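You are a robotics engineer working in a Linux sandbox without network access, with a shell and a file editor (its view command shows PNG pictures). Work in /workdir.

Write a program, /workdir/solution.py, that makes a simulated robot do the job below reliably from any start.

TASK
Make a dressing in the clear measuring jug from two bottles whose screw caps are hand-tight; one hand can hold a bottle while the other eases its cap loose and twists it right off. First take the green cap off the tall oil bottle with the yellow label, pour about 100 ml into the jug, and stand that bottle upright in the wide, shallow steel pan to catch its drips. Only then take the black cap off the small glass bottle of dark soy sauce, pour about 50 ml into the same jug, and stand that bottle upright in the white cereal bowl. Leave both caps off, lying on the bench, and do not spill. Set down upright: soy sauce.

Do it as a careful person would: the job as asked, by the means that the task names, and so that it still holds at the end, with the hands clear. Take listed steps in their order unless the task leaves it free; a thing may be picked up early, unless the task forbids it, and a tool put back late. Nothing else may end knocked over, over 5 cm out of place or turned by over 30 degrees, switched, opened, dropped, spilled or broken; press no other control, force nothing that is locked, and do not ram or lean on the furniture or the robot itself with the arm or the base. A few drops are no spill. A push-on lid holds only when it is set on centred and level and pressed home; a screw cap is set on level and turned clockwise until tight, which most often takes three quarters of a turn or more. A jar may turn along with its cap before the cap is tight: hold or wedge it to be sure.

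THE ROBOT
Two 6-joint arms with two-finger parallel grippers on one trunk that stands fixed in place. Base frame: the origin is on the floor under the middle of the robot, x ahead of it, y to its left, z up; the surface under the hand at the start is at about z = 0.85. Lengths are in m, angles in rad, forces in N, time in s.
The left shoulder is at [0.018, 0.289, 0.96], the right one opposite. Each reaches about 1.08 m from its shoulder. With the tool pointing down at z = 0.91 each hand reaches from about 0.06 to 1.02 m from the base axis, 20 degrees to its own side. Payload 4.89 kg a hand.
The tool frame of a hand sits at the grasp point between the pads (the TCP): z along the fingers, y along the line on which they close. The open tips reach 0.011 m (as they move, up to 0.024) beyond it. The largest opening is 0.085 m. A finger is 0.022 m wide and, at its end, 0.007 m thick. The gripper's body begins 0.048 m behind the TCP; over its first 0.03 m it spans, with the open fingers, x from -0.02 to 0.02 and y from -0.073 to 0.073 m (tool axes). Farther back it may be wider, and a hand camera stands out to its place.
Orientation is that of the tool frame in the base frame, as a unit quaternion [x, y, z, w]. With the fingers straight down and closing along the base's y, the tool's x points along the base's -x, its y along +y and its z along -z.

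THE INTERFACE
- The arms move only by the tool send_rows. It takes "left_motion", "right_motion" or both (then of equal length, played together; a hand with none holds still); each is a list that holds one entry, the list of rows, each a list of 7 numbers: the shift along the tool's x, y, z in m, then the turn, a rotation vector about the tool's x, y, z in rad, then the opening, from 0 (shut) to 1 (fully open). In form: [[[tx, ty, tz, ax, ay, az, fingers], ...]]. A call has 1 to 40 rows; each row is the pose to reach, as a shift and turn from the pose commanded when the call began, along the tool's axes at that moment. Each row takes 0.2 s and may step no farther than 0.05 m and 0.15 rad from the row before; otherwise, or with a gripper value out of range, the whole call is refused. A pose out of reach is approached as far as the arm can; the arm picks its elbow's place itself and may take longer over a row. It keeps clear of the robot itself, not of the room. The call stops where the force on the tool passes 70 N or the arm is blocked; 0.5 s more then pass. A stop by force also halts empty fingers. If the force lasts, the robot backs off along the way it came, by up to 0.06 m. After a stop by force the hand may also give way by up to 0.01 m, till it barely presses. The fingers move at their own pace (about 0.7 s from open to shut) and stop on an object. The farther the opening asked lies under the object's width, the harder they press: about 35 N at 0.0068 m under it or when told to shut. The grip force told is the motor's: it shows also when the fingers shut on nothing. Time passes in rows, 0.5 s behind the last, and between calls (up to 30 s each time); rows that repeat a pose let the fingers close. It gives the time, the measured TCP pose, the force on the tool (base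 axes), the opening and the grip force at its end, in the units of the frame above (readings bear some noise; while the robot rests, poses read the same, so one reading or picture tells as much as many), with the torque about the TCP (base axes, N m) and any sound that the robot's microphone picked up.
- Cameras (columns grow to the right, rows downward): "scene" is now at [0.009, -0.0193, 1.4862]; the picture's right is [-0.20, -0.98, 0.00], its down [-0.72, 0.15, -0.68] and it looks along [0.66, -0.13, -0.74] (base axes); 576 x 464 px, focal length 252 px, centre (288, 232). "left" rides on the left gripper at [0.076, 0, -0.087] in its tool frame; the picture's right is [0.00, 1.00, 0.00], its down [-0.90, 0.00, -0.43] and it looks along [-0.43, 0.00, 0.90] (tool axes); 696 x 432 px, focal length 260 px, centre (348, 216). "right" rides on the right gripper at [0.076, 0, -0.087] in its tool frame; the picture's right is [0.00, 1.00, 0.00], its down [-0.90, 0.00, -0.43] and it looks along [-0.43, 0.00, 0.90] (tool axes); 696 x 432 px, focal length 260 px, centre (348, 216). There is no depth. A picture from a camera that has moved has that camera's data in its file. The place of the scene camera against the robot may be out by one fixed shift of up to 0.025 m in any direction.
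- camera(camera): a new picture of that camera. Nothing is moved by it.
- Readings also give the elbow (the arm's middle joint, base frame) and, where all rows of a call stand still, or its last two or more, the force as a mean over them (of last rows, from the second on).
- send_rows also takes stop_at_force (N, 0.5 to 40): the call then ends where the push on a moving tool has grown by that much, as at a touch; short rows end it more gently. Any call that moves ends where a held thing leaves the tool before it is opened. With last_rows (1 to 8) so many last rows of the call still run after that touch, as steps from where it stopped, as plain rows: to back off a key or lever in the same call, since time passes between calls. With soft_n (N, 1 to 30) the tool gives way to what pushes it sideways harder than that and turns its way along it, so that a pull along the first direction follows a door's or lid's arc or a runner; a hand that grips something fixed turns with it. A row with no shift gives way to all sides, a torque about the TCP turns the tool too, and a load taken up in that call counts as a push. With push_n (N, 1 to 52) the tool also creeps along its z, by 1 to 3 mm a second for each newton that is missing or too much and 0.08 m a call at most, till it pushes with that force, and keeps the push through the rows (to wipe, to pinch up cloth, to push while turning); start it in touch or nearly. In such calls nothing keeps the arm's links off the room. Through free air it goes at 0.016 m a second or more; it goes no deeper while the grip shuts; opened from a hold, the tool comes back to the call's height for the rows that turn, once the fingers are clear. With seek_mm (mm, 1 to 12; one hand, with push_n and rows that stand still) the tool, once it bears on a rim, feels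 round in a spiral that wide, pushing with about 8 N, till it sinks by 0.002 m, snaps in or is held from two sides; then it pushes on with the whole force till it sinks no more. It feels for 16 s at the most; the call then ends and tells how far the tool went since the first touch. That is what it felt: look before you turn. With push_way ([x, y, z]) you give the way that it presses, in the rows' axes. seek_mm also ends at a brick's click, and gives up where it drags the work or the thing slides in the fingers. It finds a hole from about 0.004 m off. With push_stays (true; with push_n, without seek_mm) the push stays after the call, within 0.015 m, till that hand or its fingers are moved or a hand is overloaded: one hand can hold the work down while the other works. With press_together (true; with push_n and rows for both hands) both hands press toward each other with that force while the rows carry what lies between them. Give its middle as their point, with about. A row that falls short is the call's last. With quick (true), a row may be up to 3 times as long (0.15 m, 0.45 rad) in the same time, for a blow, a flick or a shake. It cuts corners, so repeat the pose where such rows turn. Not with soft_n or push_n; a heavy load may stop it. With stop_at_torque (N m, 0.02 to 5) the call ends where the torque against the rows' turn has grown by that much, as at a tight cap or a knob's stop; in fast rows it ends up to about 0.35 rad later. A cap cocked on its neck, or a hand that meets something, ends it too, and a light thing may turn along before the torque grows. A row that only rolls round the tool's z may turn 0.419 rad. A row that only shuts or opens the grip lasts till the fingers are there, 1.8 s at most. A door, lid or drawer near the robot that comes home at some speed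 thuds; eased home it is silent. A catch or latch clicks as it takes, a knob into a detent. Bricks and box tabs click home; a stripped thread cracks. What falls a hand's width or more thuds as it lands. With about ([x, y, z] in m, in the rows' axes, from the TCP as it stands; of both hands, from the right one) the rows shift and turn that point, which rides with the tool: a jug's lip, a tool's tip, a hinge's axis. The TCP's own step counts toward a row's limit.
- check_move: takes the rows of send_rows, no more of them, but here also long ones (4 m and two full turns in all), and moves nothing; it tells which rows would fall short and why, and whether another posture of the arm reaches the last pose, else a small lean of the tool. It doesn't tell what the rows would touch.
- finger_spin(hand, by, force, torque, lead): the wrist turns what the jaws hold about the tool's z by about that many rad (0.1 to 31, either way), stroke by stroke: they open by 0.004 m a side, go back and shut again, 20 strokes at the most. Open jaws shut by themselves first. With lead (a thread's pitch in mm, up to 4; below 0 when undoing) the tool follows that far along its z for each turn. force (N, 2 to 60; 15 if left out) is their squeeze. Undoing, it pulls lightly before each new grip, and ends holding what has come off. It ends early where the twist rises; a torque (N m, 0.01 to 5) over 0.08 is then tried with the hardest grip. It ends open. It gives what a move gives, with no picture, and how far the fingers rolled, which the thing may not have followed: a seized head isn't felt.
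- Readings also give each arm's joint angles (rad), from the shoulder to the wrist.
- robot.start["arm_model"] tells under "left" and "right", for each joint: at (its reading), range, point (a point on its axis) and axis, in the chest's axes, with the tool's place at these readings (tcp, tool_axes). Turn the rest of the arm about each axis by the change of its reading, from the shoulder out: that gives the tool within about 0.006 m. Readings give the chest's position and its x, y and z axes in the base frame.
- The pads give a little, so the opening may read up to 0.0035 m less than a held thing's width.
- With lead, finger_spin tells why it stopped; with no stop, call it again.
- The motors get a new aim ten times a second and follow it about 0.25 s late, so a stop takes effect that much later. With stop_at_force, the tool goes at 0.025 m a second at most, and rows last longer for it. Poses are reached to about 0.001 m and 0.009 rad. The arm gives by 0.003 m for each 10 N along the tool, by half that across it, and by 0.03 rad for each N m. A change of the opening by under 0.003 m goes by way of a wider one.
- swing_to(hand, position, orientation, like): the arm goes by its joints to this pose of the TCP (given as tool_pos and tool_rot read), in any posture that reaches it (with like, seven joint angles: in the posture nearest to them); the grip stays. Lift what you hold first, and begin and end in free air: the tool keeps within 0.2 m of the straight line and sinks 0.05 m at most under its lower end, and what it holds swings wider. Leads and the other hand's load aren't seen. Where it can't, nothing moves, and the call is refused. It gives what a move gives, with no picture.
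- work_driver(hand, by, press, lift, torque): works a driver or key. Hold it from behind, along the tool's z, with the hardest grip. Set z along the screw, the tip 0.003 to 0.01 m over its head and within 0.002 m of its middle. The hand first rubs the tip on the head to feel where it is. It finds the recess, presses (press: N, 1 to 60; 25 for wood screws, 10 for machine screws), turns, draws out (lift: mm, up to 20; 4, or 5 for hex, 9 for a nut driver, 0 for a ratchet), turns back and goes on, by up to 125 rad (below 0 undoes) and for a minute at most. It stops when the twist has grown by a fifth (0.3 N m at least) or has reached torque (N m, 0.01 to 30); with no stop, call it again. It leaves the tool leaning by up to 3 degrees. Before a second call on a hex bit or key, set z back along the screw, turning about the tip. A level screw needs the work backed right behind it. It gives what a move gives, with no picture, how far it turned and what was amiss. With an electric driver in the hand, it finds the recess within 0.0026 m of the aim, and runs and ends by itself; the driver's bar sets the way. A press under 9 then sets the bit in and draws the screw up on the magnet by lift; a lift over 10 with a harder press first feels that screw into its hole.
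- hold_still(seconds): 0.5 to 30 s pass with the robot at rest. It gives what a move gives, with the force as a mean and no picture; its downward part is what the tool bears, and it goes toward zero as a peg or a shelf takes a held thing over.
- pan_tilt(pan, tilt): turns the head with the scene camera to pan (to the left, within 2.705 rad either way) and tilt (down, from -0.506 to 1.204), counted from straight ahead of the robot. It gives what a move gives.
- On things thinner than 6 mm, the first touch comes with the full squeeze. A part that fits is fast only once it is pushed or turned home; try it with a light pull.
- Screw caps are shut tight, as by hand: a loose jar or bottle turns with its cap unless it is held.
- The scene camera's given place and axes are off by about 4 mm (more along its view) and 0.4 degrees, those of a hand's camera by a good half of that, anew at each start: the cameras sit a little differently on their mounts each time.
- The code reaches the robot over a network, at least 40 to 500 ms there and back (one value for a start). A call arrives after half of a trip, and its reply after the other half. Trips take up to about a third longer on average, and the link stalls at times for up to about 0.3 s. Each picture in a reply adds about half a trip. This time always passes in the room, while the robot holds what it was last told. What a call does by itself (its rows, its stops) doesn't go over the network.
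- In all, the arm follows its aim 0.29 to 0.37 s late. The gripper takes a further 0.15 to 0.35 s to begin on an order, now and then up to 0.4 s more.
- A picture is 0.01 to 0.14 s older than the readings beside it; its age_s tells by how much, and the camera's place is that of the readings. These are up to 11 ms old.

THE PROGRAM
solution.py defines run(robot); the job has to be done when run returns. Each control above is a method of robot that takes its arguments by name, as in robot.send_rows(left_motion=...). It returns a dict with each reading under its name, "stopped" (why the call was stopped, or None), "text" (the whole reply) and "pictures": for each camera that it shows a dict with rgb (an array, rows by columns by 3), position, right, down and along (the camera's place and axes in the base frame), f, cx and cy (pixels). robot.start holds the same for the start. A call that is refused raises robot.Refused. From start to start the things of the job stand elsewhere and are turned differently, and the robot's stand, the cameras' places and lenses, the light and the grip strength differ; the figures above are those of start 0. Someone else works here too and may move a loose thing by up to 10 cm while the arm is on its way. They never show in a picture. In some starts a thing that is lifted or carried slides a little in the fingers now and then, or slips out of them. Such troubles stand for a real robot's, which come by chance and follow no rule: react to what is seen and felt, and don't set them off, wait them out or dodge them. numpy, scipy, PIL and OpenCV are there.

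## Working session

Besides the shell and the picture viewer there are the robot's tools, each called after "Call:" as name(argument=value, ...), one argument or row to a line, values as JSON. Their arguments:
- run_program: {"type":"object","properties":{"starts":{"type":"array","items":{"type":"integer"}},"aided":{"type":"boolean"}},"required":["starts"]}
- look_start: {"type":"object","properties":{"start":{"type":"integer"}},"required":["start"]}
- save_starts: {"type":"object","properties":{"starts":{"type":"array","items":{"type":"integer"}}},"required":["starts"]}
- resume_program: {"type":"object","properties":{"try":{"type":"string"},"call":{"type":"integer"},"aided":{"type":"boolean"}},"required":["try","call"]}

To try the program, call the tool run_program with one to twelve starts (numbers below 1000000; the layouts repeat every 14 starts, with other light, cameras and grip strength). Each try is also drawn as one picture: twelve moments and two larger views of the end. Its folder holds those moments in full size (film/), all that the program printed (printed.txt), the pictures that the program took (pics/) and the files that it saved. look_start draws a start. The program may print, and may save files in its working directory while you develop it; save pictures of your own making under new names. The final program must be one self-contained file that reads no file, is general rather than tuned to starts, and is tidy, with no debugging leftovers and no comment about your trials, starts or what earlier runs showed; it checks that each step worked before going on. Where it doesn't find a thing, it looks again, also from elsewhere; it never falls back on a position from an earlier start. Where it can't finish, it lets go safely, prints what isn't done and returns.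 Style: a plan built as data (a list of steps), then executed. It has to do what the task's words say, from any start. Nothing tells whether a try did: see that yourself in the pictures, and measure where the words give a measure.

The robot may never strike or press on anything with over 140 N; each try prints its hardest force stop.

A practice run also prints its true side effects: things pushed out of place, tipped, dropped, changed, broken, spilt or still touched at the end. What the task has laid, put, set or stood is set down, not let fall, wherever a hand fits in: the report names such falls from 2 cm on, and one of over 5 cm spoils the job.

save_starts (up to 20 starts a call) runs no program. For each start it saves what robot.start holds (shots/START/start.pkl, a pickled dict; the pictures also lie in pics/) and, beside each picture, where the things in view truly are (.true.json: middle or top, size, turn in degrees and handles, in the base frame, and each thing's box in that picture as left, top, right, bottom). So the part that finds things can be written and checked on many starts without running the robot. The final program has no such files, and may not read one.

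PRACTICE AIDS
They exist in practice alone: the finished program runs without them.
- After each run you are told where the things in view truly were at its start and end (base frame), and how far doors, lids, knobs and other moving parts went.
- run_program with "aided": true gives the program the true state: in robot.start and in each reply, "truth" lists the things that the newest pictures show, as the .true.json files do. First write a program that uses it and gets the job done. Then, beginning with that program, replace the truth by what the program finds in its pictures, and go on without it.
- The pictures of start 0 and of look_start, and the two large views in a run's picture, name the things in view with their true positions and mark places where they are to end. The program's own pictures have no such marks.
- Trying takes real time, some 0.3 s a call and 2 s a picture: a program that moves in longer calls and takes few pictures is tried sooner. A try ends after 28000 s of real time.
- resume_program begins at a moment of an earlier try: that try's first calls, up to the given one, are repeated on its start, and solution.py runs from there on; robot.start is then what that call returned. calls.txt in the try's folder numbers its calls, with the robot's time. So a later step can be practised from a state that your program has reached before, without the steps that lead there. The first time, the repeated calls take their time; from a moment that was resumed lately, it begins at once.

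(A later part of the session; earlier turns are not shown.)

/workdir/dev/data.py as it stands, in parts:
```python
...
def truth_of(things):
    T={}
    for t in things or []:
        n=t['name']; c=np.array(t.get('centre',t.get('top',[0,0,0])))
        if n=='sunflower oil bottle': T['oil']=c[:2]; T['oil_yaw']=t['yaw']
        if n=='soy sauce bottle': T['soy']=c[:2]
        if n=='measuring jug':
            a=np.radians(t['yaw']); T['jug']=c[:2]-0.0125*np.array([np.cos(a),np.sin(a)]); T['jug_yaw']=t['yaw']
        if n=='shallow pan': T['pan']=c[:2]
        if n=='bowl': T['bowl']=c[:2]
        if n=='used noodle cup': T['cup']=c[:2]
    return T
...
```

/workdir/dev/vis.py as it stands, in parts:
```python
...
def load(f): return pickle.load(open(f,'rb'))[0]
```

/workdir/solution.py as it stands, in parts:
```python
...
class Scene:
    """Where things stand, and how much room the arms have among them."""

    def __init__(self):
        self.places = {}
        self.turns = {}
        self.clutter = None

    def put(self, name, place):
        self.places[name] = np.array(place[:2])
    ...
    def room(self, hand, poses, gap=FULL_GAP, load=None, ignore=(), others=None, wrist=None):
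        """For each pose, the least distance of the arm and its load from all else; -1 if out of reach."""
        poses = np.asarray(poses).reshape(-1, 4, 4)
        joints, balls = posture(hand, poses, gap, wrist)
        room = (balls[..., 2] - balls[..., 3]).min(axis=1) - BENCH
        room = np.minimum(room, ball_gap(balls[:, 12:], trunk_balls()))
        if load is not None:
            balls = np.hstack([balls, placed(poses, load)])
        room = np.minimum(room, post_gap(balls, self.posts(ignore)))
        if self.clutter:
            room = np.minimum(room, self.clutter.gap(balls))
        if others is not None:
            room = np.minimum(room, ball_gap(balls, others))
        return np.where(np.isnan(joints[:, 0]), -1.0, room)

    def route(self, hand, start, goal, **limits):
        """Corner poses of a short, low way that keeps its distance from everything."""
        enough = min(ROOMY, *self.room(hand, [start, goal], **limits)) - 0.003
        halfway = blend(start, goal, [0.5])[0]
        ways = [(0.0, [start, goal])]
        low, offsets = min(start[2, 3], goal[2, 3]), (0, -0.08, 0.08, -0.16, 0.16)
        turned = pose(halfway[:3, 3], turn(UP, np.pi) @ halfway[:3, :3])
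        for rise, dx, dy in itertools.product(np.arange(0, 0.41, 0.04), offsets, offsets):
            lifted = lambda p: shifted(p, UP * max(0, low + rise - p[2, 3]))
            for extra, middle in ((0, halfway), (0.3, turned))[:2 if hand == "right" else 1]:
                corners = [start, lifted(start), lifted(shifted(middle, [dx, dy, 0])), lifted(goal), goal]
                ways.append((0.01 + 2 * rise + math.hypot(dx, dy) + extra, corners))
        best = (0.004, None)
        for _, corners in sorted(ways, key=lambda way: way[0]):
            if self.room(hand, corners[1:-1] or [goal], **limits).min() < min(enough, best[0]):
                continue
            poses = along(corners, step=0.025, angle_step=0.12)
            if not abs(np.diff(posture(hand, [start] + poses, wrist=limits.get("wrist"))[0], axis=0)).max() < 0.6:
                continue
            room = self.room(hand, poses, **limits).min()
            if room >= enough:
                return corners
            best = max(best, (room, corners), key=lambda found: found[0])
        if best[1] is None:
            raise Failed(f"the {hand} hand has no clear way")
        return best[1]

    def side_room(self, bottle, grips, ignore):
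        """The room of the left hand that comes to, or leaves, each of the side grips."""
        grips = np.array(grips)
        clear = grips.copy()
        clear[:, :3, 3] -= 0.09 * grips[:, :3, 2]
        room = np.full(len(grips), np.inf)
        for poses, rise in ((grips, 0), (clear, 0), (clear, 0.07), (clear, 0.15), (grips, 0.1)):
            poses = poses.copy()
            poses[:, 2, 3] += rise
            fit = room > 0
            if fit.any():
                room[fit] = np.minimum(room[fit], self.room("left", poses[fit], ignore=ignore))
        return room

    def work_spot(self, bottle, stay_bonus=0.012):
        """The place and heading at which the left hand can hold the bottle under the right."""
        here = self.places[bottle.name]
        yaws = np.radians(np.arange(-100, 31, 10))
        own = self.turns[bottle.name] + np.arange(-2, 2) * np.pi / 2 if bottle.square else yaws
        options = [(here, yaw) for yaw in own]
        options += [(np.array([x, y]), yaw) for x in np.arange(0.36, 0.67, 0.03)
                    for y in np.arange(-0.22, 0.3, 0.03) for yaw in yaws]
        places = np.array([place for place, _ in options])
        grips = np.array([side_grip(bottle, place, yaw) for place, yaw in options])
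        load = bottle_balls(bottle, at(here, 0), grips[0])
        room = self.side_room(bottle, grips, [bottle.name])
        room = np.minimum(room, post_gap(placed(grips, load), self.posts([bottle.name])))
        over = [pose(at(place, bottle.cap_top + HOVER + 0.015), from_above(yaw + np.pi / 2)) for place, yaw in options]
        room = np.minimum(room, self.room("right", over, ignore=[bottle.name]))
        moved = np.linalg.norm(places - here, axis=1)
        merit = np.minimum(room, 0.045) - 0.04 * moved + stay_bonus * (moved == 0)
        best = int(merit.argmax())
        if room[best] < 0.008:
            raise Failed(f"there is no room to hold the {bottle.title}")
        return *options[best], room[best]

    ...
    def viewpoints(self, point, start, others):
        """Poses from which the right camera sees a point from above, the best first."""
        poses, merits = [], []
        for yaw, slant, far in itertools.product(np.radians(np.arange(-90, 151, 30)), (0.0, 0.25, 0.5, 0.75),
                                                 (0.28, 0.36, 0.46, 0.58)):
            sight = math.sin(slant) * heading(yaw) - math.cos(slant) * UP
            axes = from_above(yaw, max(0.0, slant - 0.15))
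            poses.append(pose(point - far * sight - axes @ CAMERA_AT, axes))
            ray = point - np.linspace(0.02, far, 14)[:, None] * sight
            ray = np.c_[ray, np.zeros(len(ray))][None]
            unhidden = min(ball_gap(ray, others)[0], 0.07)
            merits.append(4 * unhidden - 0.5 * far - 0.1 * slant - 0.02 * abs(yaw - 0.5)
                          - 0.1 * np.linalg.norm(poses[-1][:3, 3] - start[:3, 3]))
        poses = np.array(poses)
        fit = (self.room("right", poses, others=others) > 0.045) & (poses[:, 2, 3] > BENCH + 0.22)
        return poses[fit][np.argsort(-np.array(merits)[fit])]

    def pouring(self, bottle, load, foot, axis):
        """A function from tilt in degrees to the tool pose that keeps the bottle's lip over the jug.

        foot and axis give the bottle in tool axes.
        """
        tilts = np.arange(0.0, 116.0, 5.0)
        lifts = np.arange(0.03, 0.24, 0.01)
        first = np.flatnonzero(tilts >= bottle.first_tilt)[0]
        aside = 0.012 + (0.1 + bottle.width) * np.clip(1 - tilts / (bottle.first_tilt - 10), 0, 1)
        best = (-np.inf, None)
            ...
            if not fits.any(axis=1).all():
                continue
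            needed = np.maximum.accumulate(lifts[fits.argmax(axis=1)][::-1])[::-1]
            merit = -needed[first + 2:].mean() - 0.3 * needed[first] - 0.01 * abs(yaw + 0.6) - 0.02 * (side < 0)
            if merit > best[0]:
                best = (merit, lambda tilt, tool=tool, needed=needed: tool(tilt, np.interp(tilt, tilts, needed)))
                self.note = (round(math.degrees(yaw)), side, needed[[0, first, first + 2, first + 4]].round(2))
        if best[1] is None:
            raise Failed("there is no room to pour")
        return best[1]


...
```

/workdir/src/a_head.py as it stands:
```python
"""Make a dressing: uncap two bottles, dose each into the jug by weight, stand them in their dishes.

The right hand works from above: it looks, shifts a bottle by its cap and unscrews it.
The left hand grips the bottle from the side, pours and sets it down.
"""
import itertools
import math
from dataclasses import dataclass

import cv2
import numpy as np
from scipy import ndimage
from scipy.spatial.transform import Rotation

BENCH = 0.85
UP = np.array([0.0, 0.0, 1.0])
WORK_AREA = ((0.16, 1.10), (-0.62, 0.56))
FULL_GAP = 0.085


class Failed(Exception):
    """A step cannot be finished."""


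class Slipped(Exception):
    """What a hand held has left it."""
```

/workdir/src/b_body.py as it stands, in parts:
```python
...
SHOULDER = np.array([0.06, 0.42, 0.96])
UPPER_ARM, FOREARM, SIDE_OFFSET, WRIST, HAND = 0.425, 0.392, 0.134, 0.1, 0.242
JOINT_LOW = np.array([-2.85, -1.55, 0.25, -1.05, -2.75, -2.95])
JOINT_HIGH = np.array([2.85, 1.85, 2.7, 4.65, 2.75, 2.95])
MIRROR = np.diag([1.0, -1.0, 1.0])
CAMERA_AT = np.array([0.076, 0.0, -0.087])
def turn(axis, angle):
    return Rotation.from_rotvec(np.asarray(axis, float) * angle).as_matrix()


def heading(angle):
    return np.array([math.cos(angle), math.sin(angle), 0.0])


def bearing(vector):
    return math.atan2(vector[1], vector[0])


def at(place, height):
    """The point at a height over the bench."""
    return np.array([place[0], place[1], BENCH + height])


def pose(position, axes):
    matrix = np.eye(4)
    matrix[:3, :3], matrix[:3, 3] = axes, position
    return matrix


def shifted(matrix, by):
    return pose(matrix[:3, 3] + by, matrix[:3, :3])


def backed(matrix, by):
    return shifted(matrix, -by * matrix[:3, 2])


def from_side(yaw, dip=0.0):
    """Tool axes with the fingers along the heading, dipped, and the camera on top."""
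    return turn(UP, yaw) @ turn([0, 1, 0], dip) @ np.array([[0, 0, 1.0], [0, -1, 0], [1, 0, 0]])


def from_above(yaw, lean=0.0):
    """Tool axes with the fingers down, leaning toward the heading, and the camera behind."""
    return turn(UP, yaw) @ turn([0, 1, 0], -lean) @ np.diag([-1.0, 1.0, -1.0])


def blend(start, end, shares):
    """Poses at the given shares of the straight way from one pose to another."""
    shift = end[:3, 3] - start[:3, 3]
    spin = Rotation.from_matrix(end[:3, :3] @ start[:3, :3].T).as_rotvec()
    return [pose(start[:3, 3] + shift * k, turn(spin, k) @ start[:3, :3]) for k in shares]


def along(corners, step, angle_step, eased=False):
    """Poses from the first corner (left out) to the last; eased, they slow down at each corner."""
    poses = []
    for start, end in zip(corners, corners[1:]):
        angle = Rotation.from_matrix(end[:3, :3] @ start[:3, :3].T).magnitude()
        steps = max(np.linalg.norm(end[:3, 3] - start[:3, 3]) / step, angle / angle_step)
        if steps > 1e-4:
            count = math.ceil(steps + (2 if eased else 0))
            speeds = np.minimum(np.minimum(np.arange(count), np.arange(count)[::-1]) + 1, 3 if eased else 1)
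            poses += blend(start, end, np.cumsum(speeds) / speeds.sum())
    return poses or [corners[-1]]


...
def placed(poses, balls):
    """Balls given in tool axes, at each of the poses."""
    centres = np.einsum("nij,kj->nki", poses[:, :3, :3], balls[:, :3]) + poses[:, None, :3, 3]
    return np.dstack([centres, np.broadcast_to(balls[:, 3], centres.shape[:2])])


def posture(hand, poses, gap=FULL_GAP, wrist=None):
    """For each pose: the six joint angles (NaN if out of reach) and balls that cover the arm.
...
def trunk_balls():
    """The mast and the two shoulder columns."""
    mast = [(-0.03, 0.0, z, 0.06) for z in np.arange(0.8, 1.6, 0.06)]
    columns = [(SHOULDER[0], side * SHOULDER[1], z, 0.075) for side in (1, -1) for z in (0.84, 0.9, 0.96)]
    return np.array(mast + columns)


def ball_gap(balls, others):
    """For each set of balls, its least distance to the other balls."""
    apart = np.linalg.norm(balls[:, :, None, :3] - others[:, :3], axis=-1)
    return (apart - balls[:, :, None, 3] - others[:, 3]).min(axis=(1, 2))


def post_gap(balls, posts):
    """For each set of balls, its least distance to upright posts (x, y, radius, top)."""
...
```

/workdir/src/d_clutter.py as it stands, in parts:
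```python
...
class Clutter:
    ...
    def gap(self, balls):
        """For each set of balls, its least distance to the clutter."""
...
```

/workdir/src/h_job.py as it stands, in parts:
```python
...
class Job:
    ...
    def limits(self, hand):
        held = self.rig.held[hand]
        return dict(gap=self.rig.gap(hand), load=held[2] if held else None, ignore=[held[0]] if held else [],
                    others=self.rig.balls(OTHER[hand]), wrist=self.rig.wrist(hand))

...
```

View /tmp/m.png

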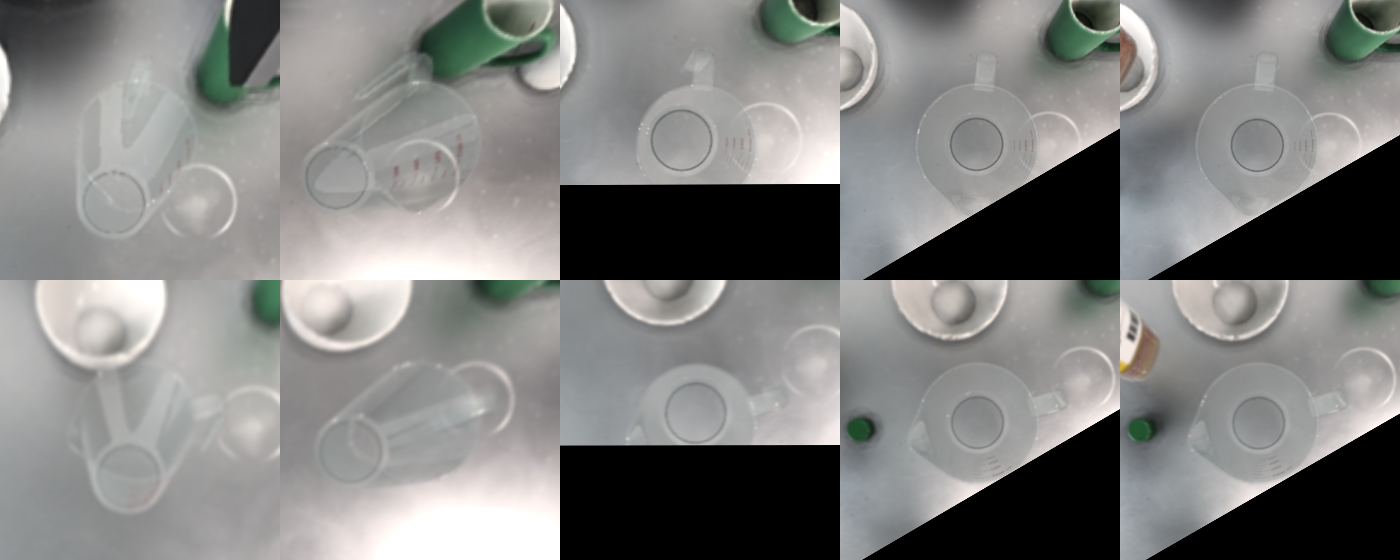

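```bash
cd /workdir; cp -r src src_v1; python3 - <<'E'
import re
p='src/a_head.py'; s=open(p).read()
s=s.replace('''from scipy import ndimage
''','''from scipy import ndimage
from scipy.sparse.csgraph import dijkstra
from scipy.spatial.distance import cdist
''').replace("from dataclasses import dataclass","from dataclasses import dataclass, replace")
s=s.replace('''class Failed(Exception):
    """A step cannot be finished."""


class Slipped(Exception):
    """What a hand held has left it."""
''','''class Failed(Exception):
    """A step did not work."""
''')
open(p,'w').write(s)
p='src/b_body.py'; s=open(p).read()
s=s.replace("JOINT_LOW = np.array([-2.85, -1.55,","JOINT_LOW = np.array([-2.85, -1.05,").replace("1.85, 2.7, 4.65","1.85, 2.53, 4.65")
s=s.replace('''def shifted(matrix, by):''','''def upright(place, yaw, height=0.0):
    """The pose of a thing that stands at a place, with its foot at a height over the bench."""
    return pose(at(place, height), turn(UP, yaw))


def shifted(matrix, by):''')
s=s.replace('''    """Poses at the given shares of the straight way from one pose to another."""
    shift = end[:3, 3] - start[:3, 3]
    spin = Rotation.from_matrix(end[:3, :3] @ start[:3, :3].T).as_rotvec()
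    return [pose(start[:3, 3] + shift * k, turn(spin, k) @ start[:3, :3]) for k in shares]
''','''    """Poses at the given shares of the straight way from one pose to another."""
    spin = Rotation.from_matrix(end[:3, :3] @ start[:3, :3].T).as_rotvec()
    poses = np.repeat([start], len(shares), axis=0)
    poses[:, :3, 3] += np.outer(shares, end[:3, 3] - start[:3, 3])
    poses[:, :3, :3] = Rotation.from_rotvec(np.outer(shares, spin)).as_matrix() @ start[:3, :3]
    return poses
''')
s=s.replace('''            poses += blend(start, end, np.cumsum(speeds) / speeds.sum())
    return poses or [corners[-1]]''','''            poses += list(blend(start, end, np.cumsum(speeds) / speeds.sum()))
    return np.array(poses or [corners[-1]])''')
s=s.replace('''    """Balls given in tool axes, at each of the poses."""
''','''    """Balls given in a thing's own axes, at each of the poses."""
    poses = np.reshape(poses, (-1, 4, 4))
''')
s=s.replace('''    apart = np.linalg.norm(balls[:, :, None, :3] - others[:, :3], axis=-1)
    return (apart - balls[:, :, None, 3] - others[:, 3]).min(axis=(1, 2))
''','''    apart = (cdist(balls[..., :3].reshape(-1, 3), others[:, :3]) - others[:, 3]).min(axis=1)
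    return (apart.reshape(balls.shape[:2]) - balls[..., 3]).min(axis=1)


def body_gap(balls):
    """For each set of an arm's balls, how far its outer part is from its upper arm and the trunk."""
    upper, outer = balls[:, None, :6], balls[:, 17:, None]
    folded = np.linalg.norm(outer[..., :3] - upper[..., :3], axis=-1) - outer[..., 3] - upper[..., 3]
    return np.minimum(folded.min(axis=(1, 2)), ball_gap(balls[:, 12:], trunk_balls()))
''')
open(p,'w').write(s)
E
cat > src/e_scene.py <<'E'
# ---------------------------------------------------------------- the things and the room between them


@dataclass(frozen=True)
class Bottle:
    name: str
    title: str
    square: bool
    width: float
    profile: tuple          # (height, radius) of balls that cover it
    mouth: float            # height of the open mouth
    neck_width: float
    cap_top: float
    cap_width: float
    grip_height: float
    dip: float              # how far the holding hand points down
    density: float          # g per ml
    ml_per_degree: float
    ease: float             # ml a second that run out with 1 ml standing over the lip
    first_tilt: float       # degrees; nothing runs out yet, even of a somewhat fuller bottle

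    @property
    def cap(self):
        return self.name + " cap"

    @property
    def shape(self):
        """Balls that cover it, from the middle of its foot."""
        rim = [(*((0.54 * self.width - 0.01) * heading(a))[:2], 0.01, 0.012) for a in np.arange(8) * np.pi / 4]
        return np.array([(0, 0, height, radius) for height, radius in self.profile] + rim)


OIL = Bottle(name="oil", title="oil bottle", square=True, width=0.078,
             profile=((0.04, 0.048), (0.075, 0.048), (0.11, 0.048), (0.145, 0.048), (0.175, 0.046), (0.21, 0.034),
                      (0.238, 0.021), (0.262, 0.018)),
             mouth=0.273, neck_width=0.028, cap_top=0.276, cap_width=0.037, grip_height=0.118, dip=math.radians(4),
             density=0.92, ml_per_degree=45.0, ease=0.009, first_tilt=68.0)
SOY = Bottle(name="soy", title="soy sauce bottle", square=False, width=0.046,
             profile=((0.022, 0.025), (0.045, 0.025), (0.068, 0.025), (0.09, 0.024), (0.115, 0.019), (0.137, 0.014),
                      (0.155, 0.014), (0.173, 0.014)),
             mouth=0.183, neck_width=0.021, cap_top=0.186, cap_width=0.028, grip_height=0.085, dip=math.radians(12),
             density=1.15, ml_per_degree=9.0, ease=0.1, first_tilt=77.0)

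# Upright posts (radius, height) that cover each thing where it stands.
POSTS = {
    "oil": ((0.046, 0.2), (0.034, 0.232), (0.021, 0.282)),
    "soy": ((0.024, 0.118), (0.015, 0.19)),
    "jug": ((0.062, 0.146),),
    "pan": ((0.094, 0.049),),
    "bowl": ((0.077, 0.068),),
    "oil cap": ((0.02, 0.025),),
    "soy cap": ((0.016, 0.025),),
}
FLOORS = {"pan": 0.004, "bowl": 0.008}
JUG_RIM = 0.145
CAP_HEIGHT = 0.018
HOVER = 0.06                # the right hand looks at a bottle's top from this far over its grip
ROOMY, SNUG, TIGHT = 0.03, 0.018, 0.008


@dataclass(frozen=True)
class Load:
    """What a hand holds."""
    name: str
    width: float
    shape: np.ndarray       # balls that cover it, in its own axes
    seat: np.ndarray        # its pose in the tool's axes

    @property
    def balls(self):
        return placed(self.seat, self.shape)[0]

    def standing(self, place, yaw, height=0.0):
        """The tool pose at which it stands upright at a place."""
        return upright(place, yaw, height) @ np.linalg.inv(self.seat)


def side_grip(bottle, place, yaw):
    return pose(at(place, bottle.grip_height), from_side(yaw, bottle.dip))


def top_grip(place, top, yaw, lean=0.0):
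    """The pose in which the fingertips lie round a cap or neck that ends at the height top."""
    return backed(pose(at(place, top - CAP_HEIGHT / 2), from_above(yaw, lean)), 0.013)


def facing(place):
    """The heading from the right shoulder to a place."""
    return bearing(place[:2] - SHOULDER[:2] * [1, -1])


class Scene:
    """Where things stand, and how much room the arms have among them."""

    def __init__(self):
        self.places = {}
        self.turns = {}
        self.clutter = None
        self.random = np.random.default_rng(0)

    def posts(self, ignore=()):
        posts = [(*place, radius, BENCH + height) for name, place in self.places.items() if name not in ignore
                 for radius, height in POSTS[name]]
        if "jug" in self.turns and "jug" not in ignore:
            handle = heading(self.turns["jug"])[:2]
            posts += [(*(self.places["jug"] + reach * handle), radius, BENCH + JUG_RIM)
                      for reach, radius in ((0.08, 0.022), (-0.052, 0.026))]
        return posts

    def room(self, hand, poses, gap=FULL_GAP, load=None, ignore=(), others=None, wrist=None, not_over=()):
        """For each pose, the least distance of the arm and its load from all else; -1 if out of reach."""
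        joints, balls = posture(hand, poses, gap, wrist)
        room = np.minimum((balls[..., 2] - balls[..., 3]).min(axis=1) - BENCH, body_gap(balls) - 0.04)
        if load:
            held, ignore = placed(poses, load.balls), [*ignore, load.name]
            columns = [(*self.places[name], POSTS[name][0][0], np.inf) for name in not_over]
            room = np.minimum(room, post_gap(held, columns))
            balls = np.hstack([balls, held])
        room = np.minimum(room, post_gap(balls, self.posts(ignore)))
        if self.clutter:
            room = np.minimum(room, self.clutter.gap(balls))
        if others is not None:
            room = np.minimum(room, ball_gap(balls, others) - 0.012)
        return np.where(np.isnan(joints[:, 0]), -1.0, room)

    def way_points(self, hand, start, goal, count):
        """Poses through which a way might lead: over and behind both ends, and strewn round them."""
        points = [shifted(backed(end, back), UP * rise) for end in (start, goal) for back in (0, 0.06)
                  for rise in (0, 0.03, 0.06, 0.1, 0.15, 0.2, 0.27)][1:]
        strewn = blend(start, goal, self.random.uniform(0, 1, count))
        spread = self.random.uniform(0.2, 1, (count, 1))
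        strewn[:, :2, 3] += spread * self.random.uniform(-0.3, 0.3, (count, 2))
        strewn[:, 2, 3] = self.random.uniform(min(start[2, 3], goal[2, 3], 1.15), 1.38, count)
        spin = spread * self.random.uniform(-1, 1, (count, 1)) * (np.pi if hand == "right" else 1.3)
        strewn[:, :3, :3] = Rotation.from_rotvec(spin * UP).as_matrix() @ strewn[:, :3, :3]
        return np.vstack([points, strewn])

    def route(self, hand, start, goal, **limits):
        """Corner poses of a short way, low with a load, that keeps its distance from everything."""
        ends = self.room(hand, [start, goal], **limits)

        def clear(poses, wanted):
            for end, room in zip((start, goal), ends):
                wanted = np.minimum(wanted, room - 0.003 + 0.2 * np.linalg.norm(poses[:, :3, 3] - end[:3, 3], axis=1))
            return self.room(hand, poses, **limits) > np.maximum(wanted, -0.5)

        def passable(first, second, wanted):
            poses = along([first, second], 0.02, 0.1)
            joints = posture(hand, [first, *poses], wrist=limits.get("wrist"))[0]
            return abs(np.diff(joints, axis=0)).max() < 0.4 and clear(poses, wanted).all()

        if ends[1] > 0 and passable(start, goal, ROOMY):
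            return [goal]
        for wanted in (ROOMY, SNUG, TIGHT) if ends[1] > 0 else ():
            points = self.way_points(hand, start, goal, 400)
            points = np.vstack([[start, goal], points[clear(points, wanted)][:150]])
            joints = posture(hand, points, wrist=limits.get("wrist"))[0]
            high = np.maximum(points[:, 2, 3] - max(start[2, 3], goal[2, 3]), 0) * (4 if limits.get("load") else 0)
            costs = cdist(points[:, :3, 3], points[:, :3, 3]) * (1 + high + high[:, None])
            costs = np.nan_to_num(costs + 0.1 * cdist(joints, joints, "chebyshev") ** 2 + 0.06, nan=np.inf)
            corners = shortest_way(costs, lambda a, b: passable(points[a], points[b], wanted))
            if corners:
                return list(points[corners])
        raise Failed(f"the {hand} hand has no clear way")

    def side_room(self, grips, ignore):
        """The room of the left hand that comes to, or leaves, each of the side grips."""
        room = np.full(len(grips), np.inf)
        for back, rise in ((0, 0), (0.09, 0), (0.09, 0.07), (0, 0.1)):
            poses = np.array(grips)
            poses[:, :3, 3] += rise * UP - back * poses[:, :3, 2]
            fit = room > 0
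            if fit.any():
                room[fit] = np.minimum(room[fit], self.room("left", poses[fit], ignore=ignore))
        return room

    def work_spot(self, bottle, left, stay_bonus):
        """The place and heading at which the left hand, coming from its pose, can hold the bottle under the right."""
        here = self.places[bottle.name]
        yaws = np.radians(np.arange(-100, 21, 10))
        own = self.turns[bottle.name] + np.arange(-4, 4) * np.pi / 2 if bottle.square else yaws
        options = [(here, yaw) for yaw in own if -2 < yaw < 0.6]
        options += [(np.array([x, y]), yaw) for x in np.arange(0.33, 0.67, 0.03)
                    for y in np.arange(-0.22, 0.3, 0.03) for yaw in yaws]
        grips = np.array([side_grip(bottle, place, yaw) for place, yaw in options])
        over = np.array([top_grip(place, bottle.cap_top + HOVER, facing(place) + 1.5) for place, _ in options])
        shapes = placed([upright(place, 0) for place, _ in options], bottle.shape)
        room = np.min([self.side_room(grips, [bottle.name]), self.room("right", over, ignore=[bottle.name]),
                       post_gap(shapes, self.posts([bottle.name])), self.clutter.gap(shapes)], axis=0)
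        moved = np.linalg.norm([place - here for place, _ in options], axis=1)
        merit = np.minimum(room, 0.045) - 0.04 * moved + stay_bonus * (moved == 0)
        for best in np.argsort(-np.where(room > TIGHT, merit, -np.inf))[:min(12, (room > TIGHT).sum())]:
            place, yaw = options[best]
            right = posture("right", top_grip(place, bottle.cap_top, yaw), bottle.cap_width)[1][0]
            others = np.vstack([right, shapes[best]])
            with suppress(Failed):
                self.route("left", left, backed(grips[best], 0.085), ignore=[bottle.name], others=others)
                return place, yaw
        raise Failed(f"there is no room to hold the {bottle.title}")

    def dish_grip(self, load, dish):
        """The pose in which the left hand stands its load in the dish and gets away, and its room."""
        yaws = np.radians(np.arange(-120, 51, 3))
        grips = [load.standing(self.places[dish], yaw, FLOORS[dish]) for yaw in yaws]
        room = self.side_room(grips, [load.name, dish])
        natural = bearing(self.places[dish] - SHOULDER[:2])
        best = int((np.minimum(room, 0.05) - 0.01 * abs(yaws - natural)).argmax())
        return grips[best], room[best]

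    def free_spot(self, hand, load, near, yaws, **limits):
        """The pose in which a hand stands its load on a free part of the bench, near a place."""
        front = min(0.34, *(place[0] for place in self.places.values()))
        spots = np.array(list(itertools.product(np.arange(front, 0.66, 0.025), np.arange(-0.45, 0.3, 0.025))))
        apart = np.min([np.linalg.norm(spots - place, axis=1) - POSTS[name][0][0]
                        for name, place in self.places.items() if name != load.name], axis=0)
        poses = np.array([load.standing(spot, yaw) for yaw in yaws for spot in spots])
        lifted = poses + pose(UP * 0.04, np.zeros((3, 3))) * (np.arange(4) < 3)[:, None]
        room = np.minimum(self.room(hand, lifted, load=load, **limits), self.clutter.gap(placed(poses, load.balls)))
        merit = 0.3 * np.minimum(apart, 0.11) - 0.05 * np.linalg.norm(spots - near, axis=1)
        return poses[(np.minimum(room, 0.04) + np.tile(merit, len(yaws))).argmax()]

    def viewpoints(self, point, start, others):
        """Poses from which the right camera sees a point from above, the best first."""
        poses, rays, merits = [], [], []
        for yaw, slant, far in itertools.product(np.radians(np.arange(-90, 151, 30)), (0.0, 0.25, 0.5, 0.75),
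                                                 (0.28, 0.36, 0.46, 0.58)):
            sight = math.sin(slant) * heading(yaw) - math.cos(slant) * UP
            axes = from_above(yaw, slant - 0.22)
            poses.append(pose(point - far * sight - axes @ CAMERA_AT, axes))
            rays.append(np.c_[point - np.linspace(0.02, far, 14)[:, None] * sight, np.zeros(14)])
            merits.append(-0.5 * far - 0.1 * slant - 0.02 * abs(yaw - 0.5)
                          - 0.1 * np.linalg.norm(poses[-1][:3, 3] - start[:3, 3]))
        poses, merits = np.array(poses), merits + 4 * np.minimum(ball_gap(np.array(rays), others), 0.07)
        fit = (self.room("right", poses, others=others) > 0.04) & (poses[:, 2, 3] > BENCH + 0.22)
        return poses[fit][np.argsort(-merits[fit])]

    def pouring(self, bottle, load):
        """A function from tilt in degrees to the tool pose that keeps the bottle's lip over the jug."""
        tilts = np.arange(0.0, 116.0, 5.0)
        lifts = np.arange(0.03, 0.24, 0.01)
        first = np.flatnonzero(tilts >= bottle.first_tilt)[0]
        aside = 0.008 + (0.1 + bottle.width) * np.clip(1 - tilts / (bottle.first_tilt - 15), 0, 1)
        jug, best = self.places["jug"], (-np.inf, None)
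        for yaw, side in itertools.product(np.radians(np.arange(-90, 11, 10)), (1, -1)):

            def tool(tilt, lift, yaw=yaw, side=side):
                axes = turn(UP, yaw) @ turn([side, 0, 0], math.radians(tilt))
                lip = at(jug, JUG_RIM + lift) - np.interp(tilt, tilts, aside) * side * heading(yaw - np.pi / 2)
                foot = lip - axes @ [0, -side * bottle.neck_width / 2, bottle.mouth]
                return pose(foot, axes) @ np.linalg.inv(load.seat)

            poses = np.repeat([[tool(tilt, 0)] for tilt in tilts], len(lifts), axis=1)
            poses[..., 2, 3] += lifts
            held = placed(poses, load.balls)
            room = np.minimum(self.room("left", poses, bottle.width, load),
                              (held[..., 2] - held[..., 3]).min(axis=1) - BENCH - 0.01)
            fits = (room > SNUG).reshape(len(tilts), -1)
            needed = np.maximum.accumulate(lifts[fits.argmax(axis=1)][::-1])[::-1]
            merit = -needed[first + 2:].mean() - 0.3 * needed[first] - 0.01 * abs(yaw + 0.6) - 0.02 * (side < 0)
            if merit > best[0] and fits[np.arange(len(tilts)), np.searchsorted(lifts, needed)].all():
                best = (merit, lambda tilt, tool=tool, needed=needed: tool(tilt, np.interp(tilt, tilts, needed)))
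        if best[1] is None:
            raise Failed("there is no room to pour")
        return best[1]


def shortest_way(costs, passable):
    """The cheapest chain of nodes from 0 (left out) to 1 whose legs are all passable, or None."""
    proven = set()
    for _ in range(250):
        before = dijkstra(costs, indices=0, return_predecessors=True)[1]
        if before[1] < 0:
            break
        chain = [1]
        while chain[0]:
            chain.insert(0, before[chain[0]])
        for leg in zip(chain, chain[1:]):
            if leg not in proven and not passable(*leg):
                costs[leg] = np.inf
                break
            proven.add(leg)
        else:
            return chain[1:]
    return None


E
python3 - <<'E'
p='/workdir/src/a_head.py'; s=open(p).read()
s=s.replace("from dataclasses import","from contextlib import suppress\nfrom dataclasses import")
open(p,'w').write(s)
E
```

```text
(no output)
```

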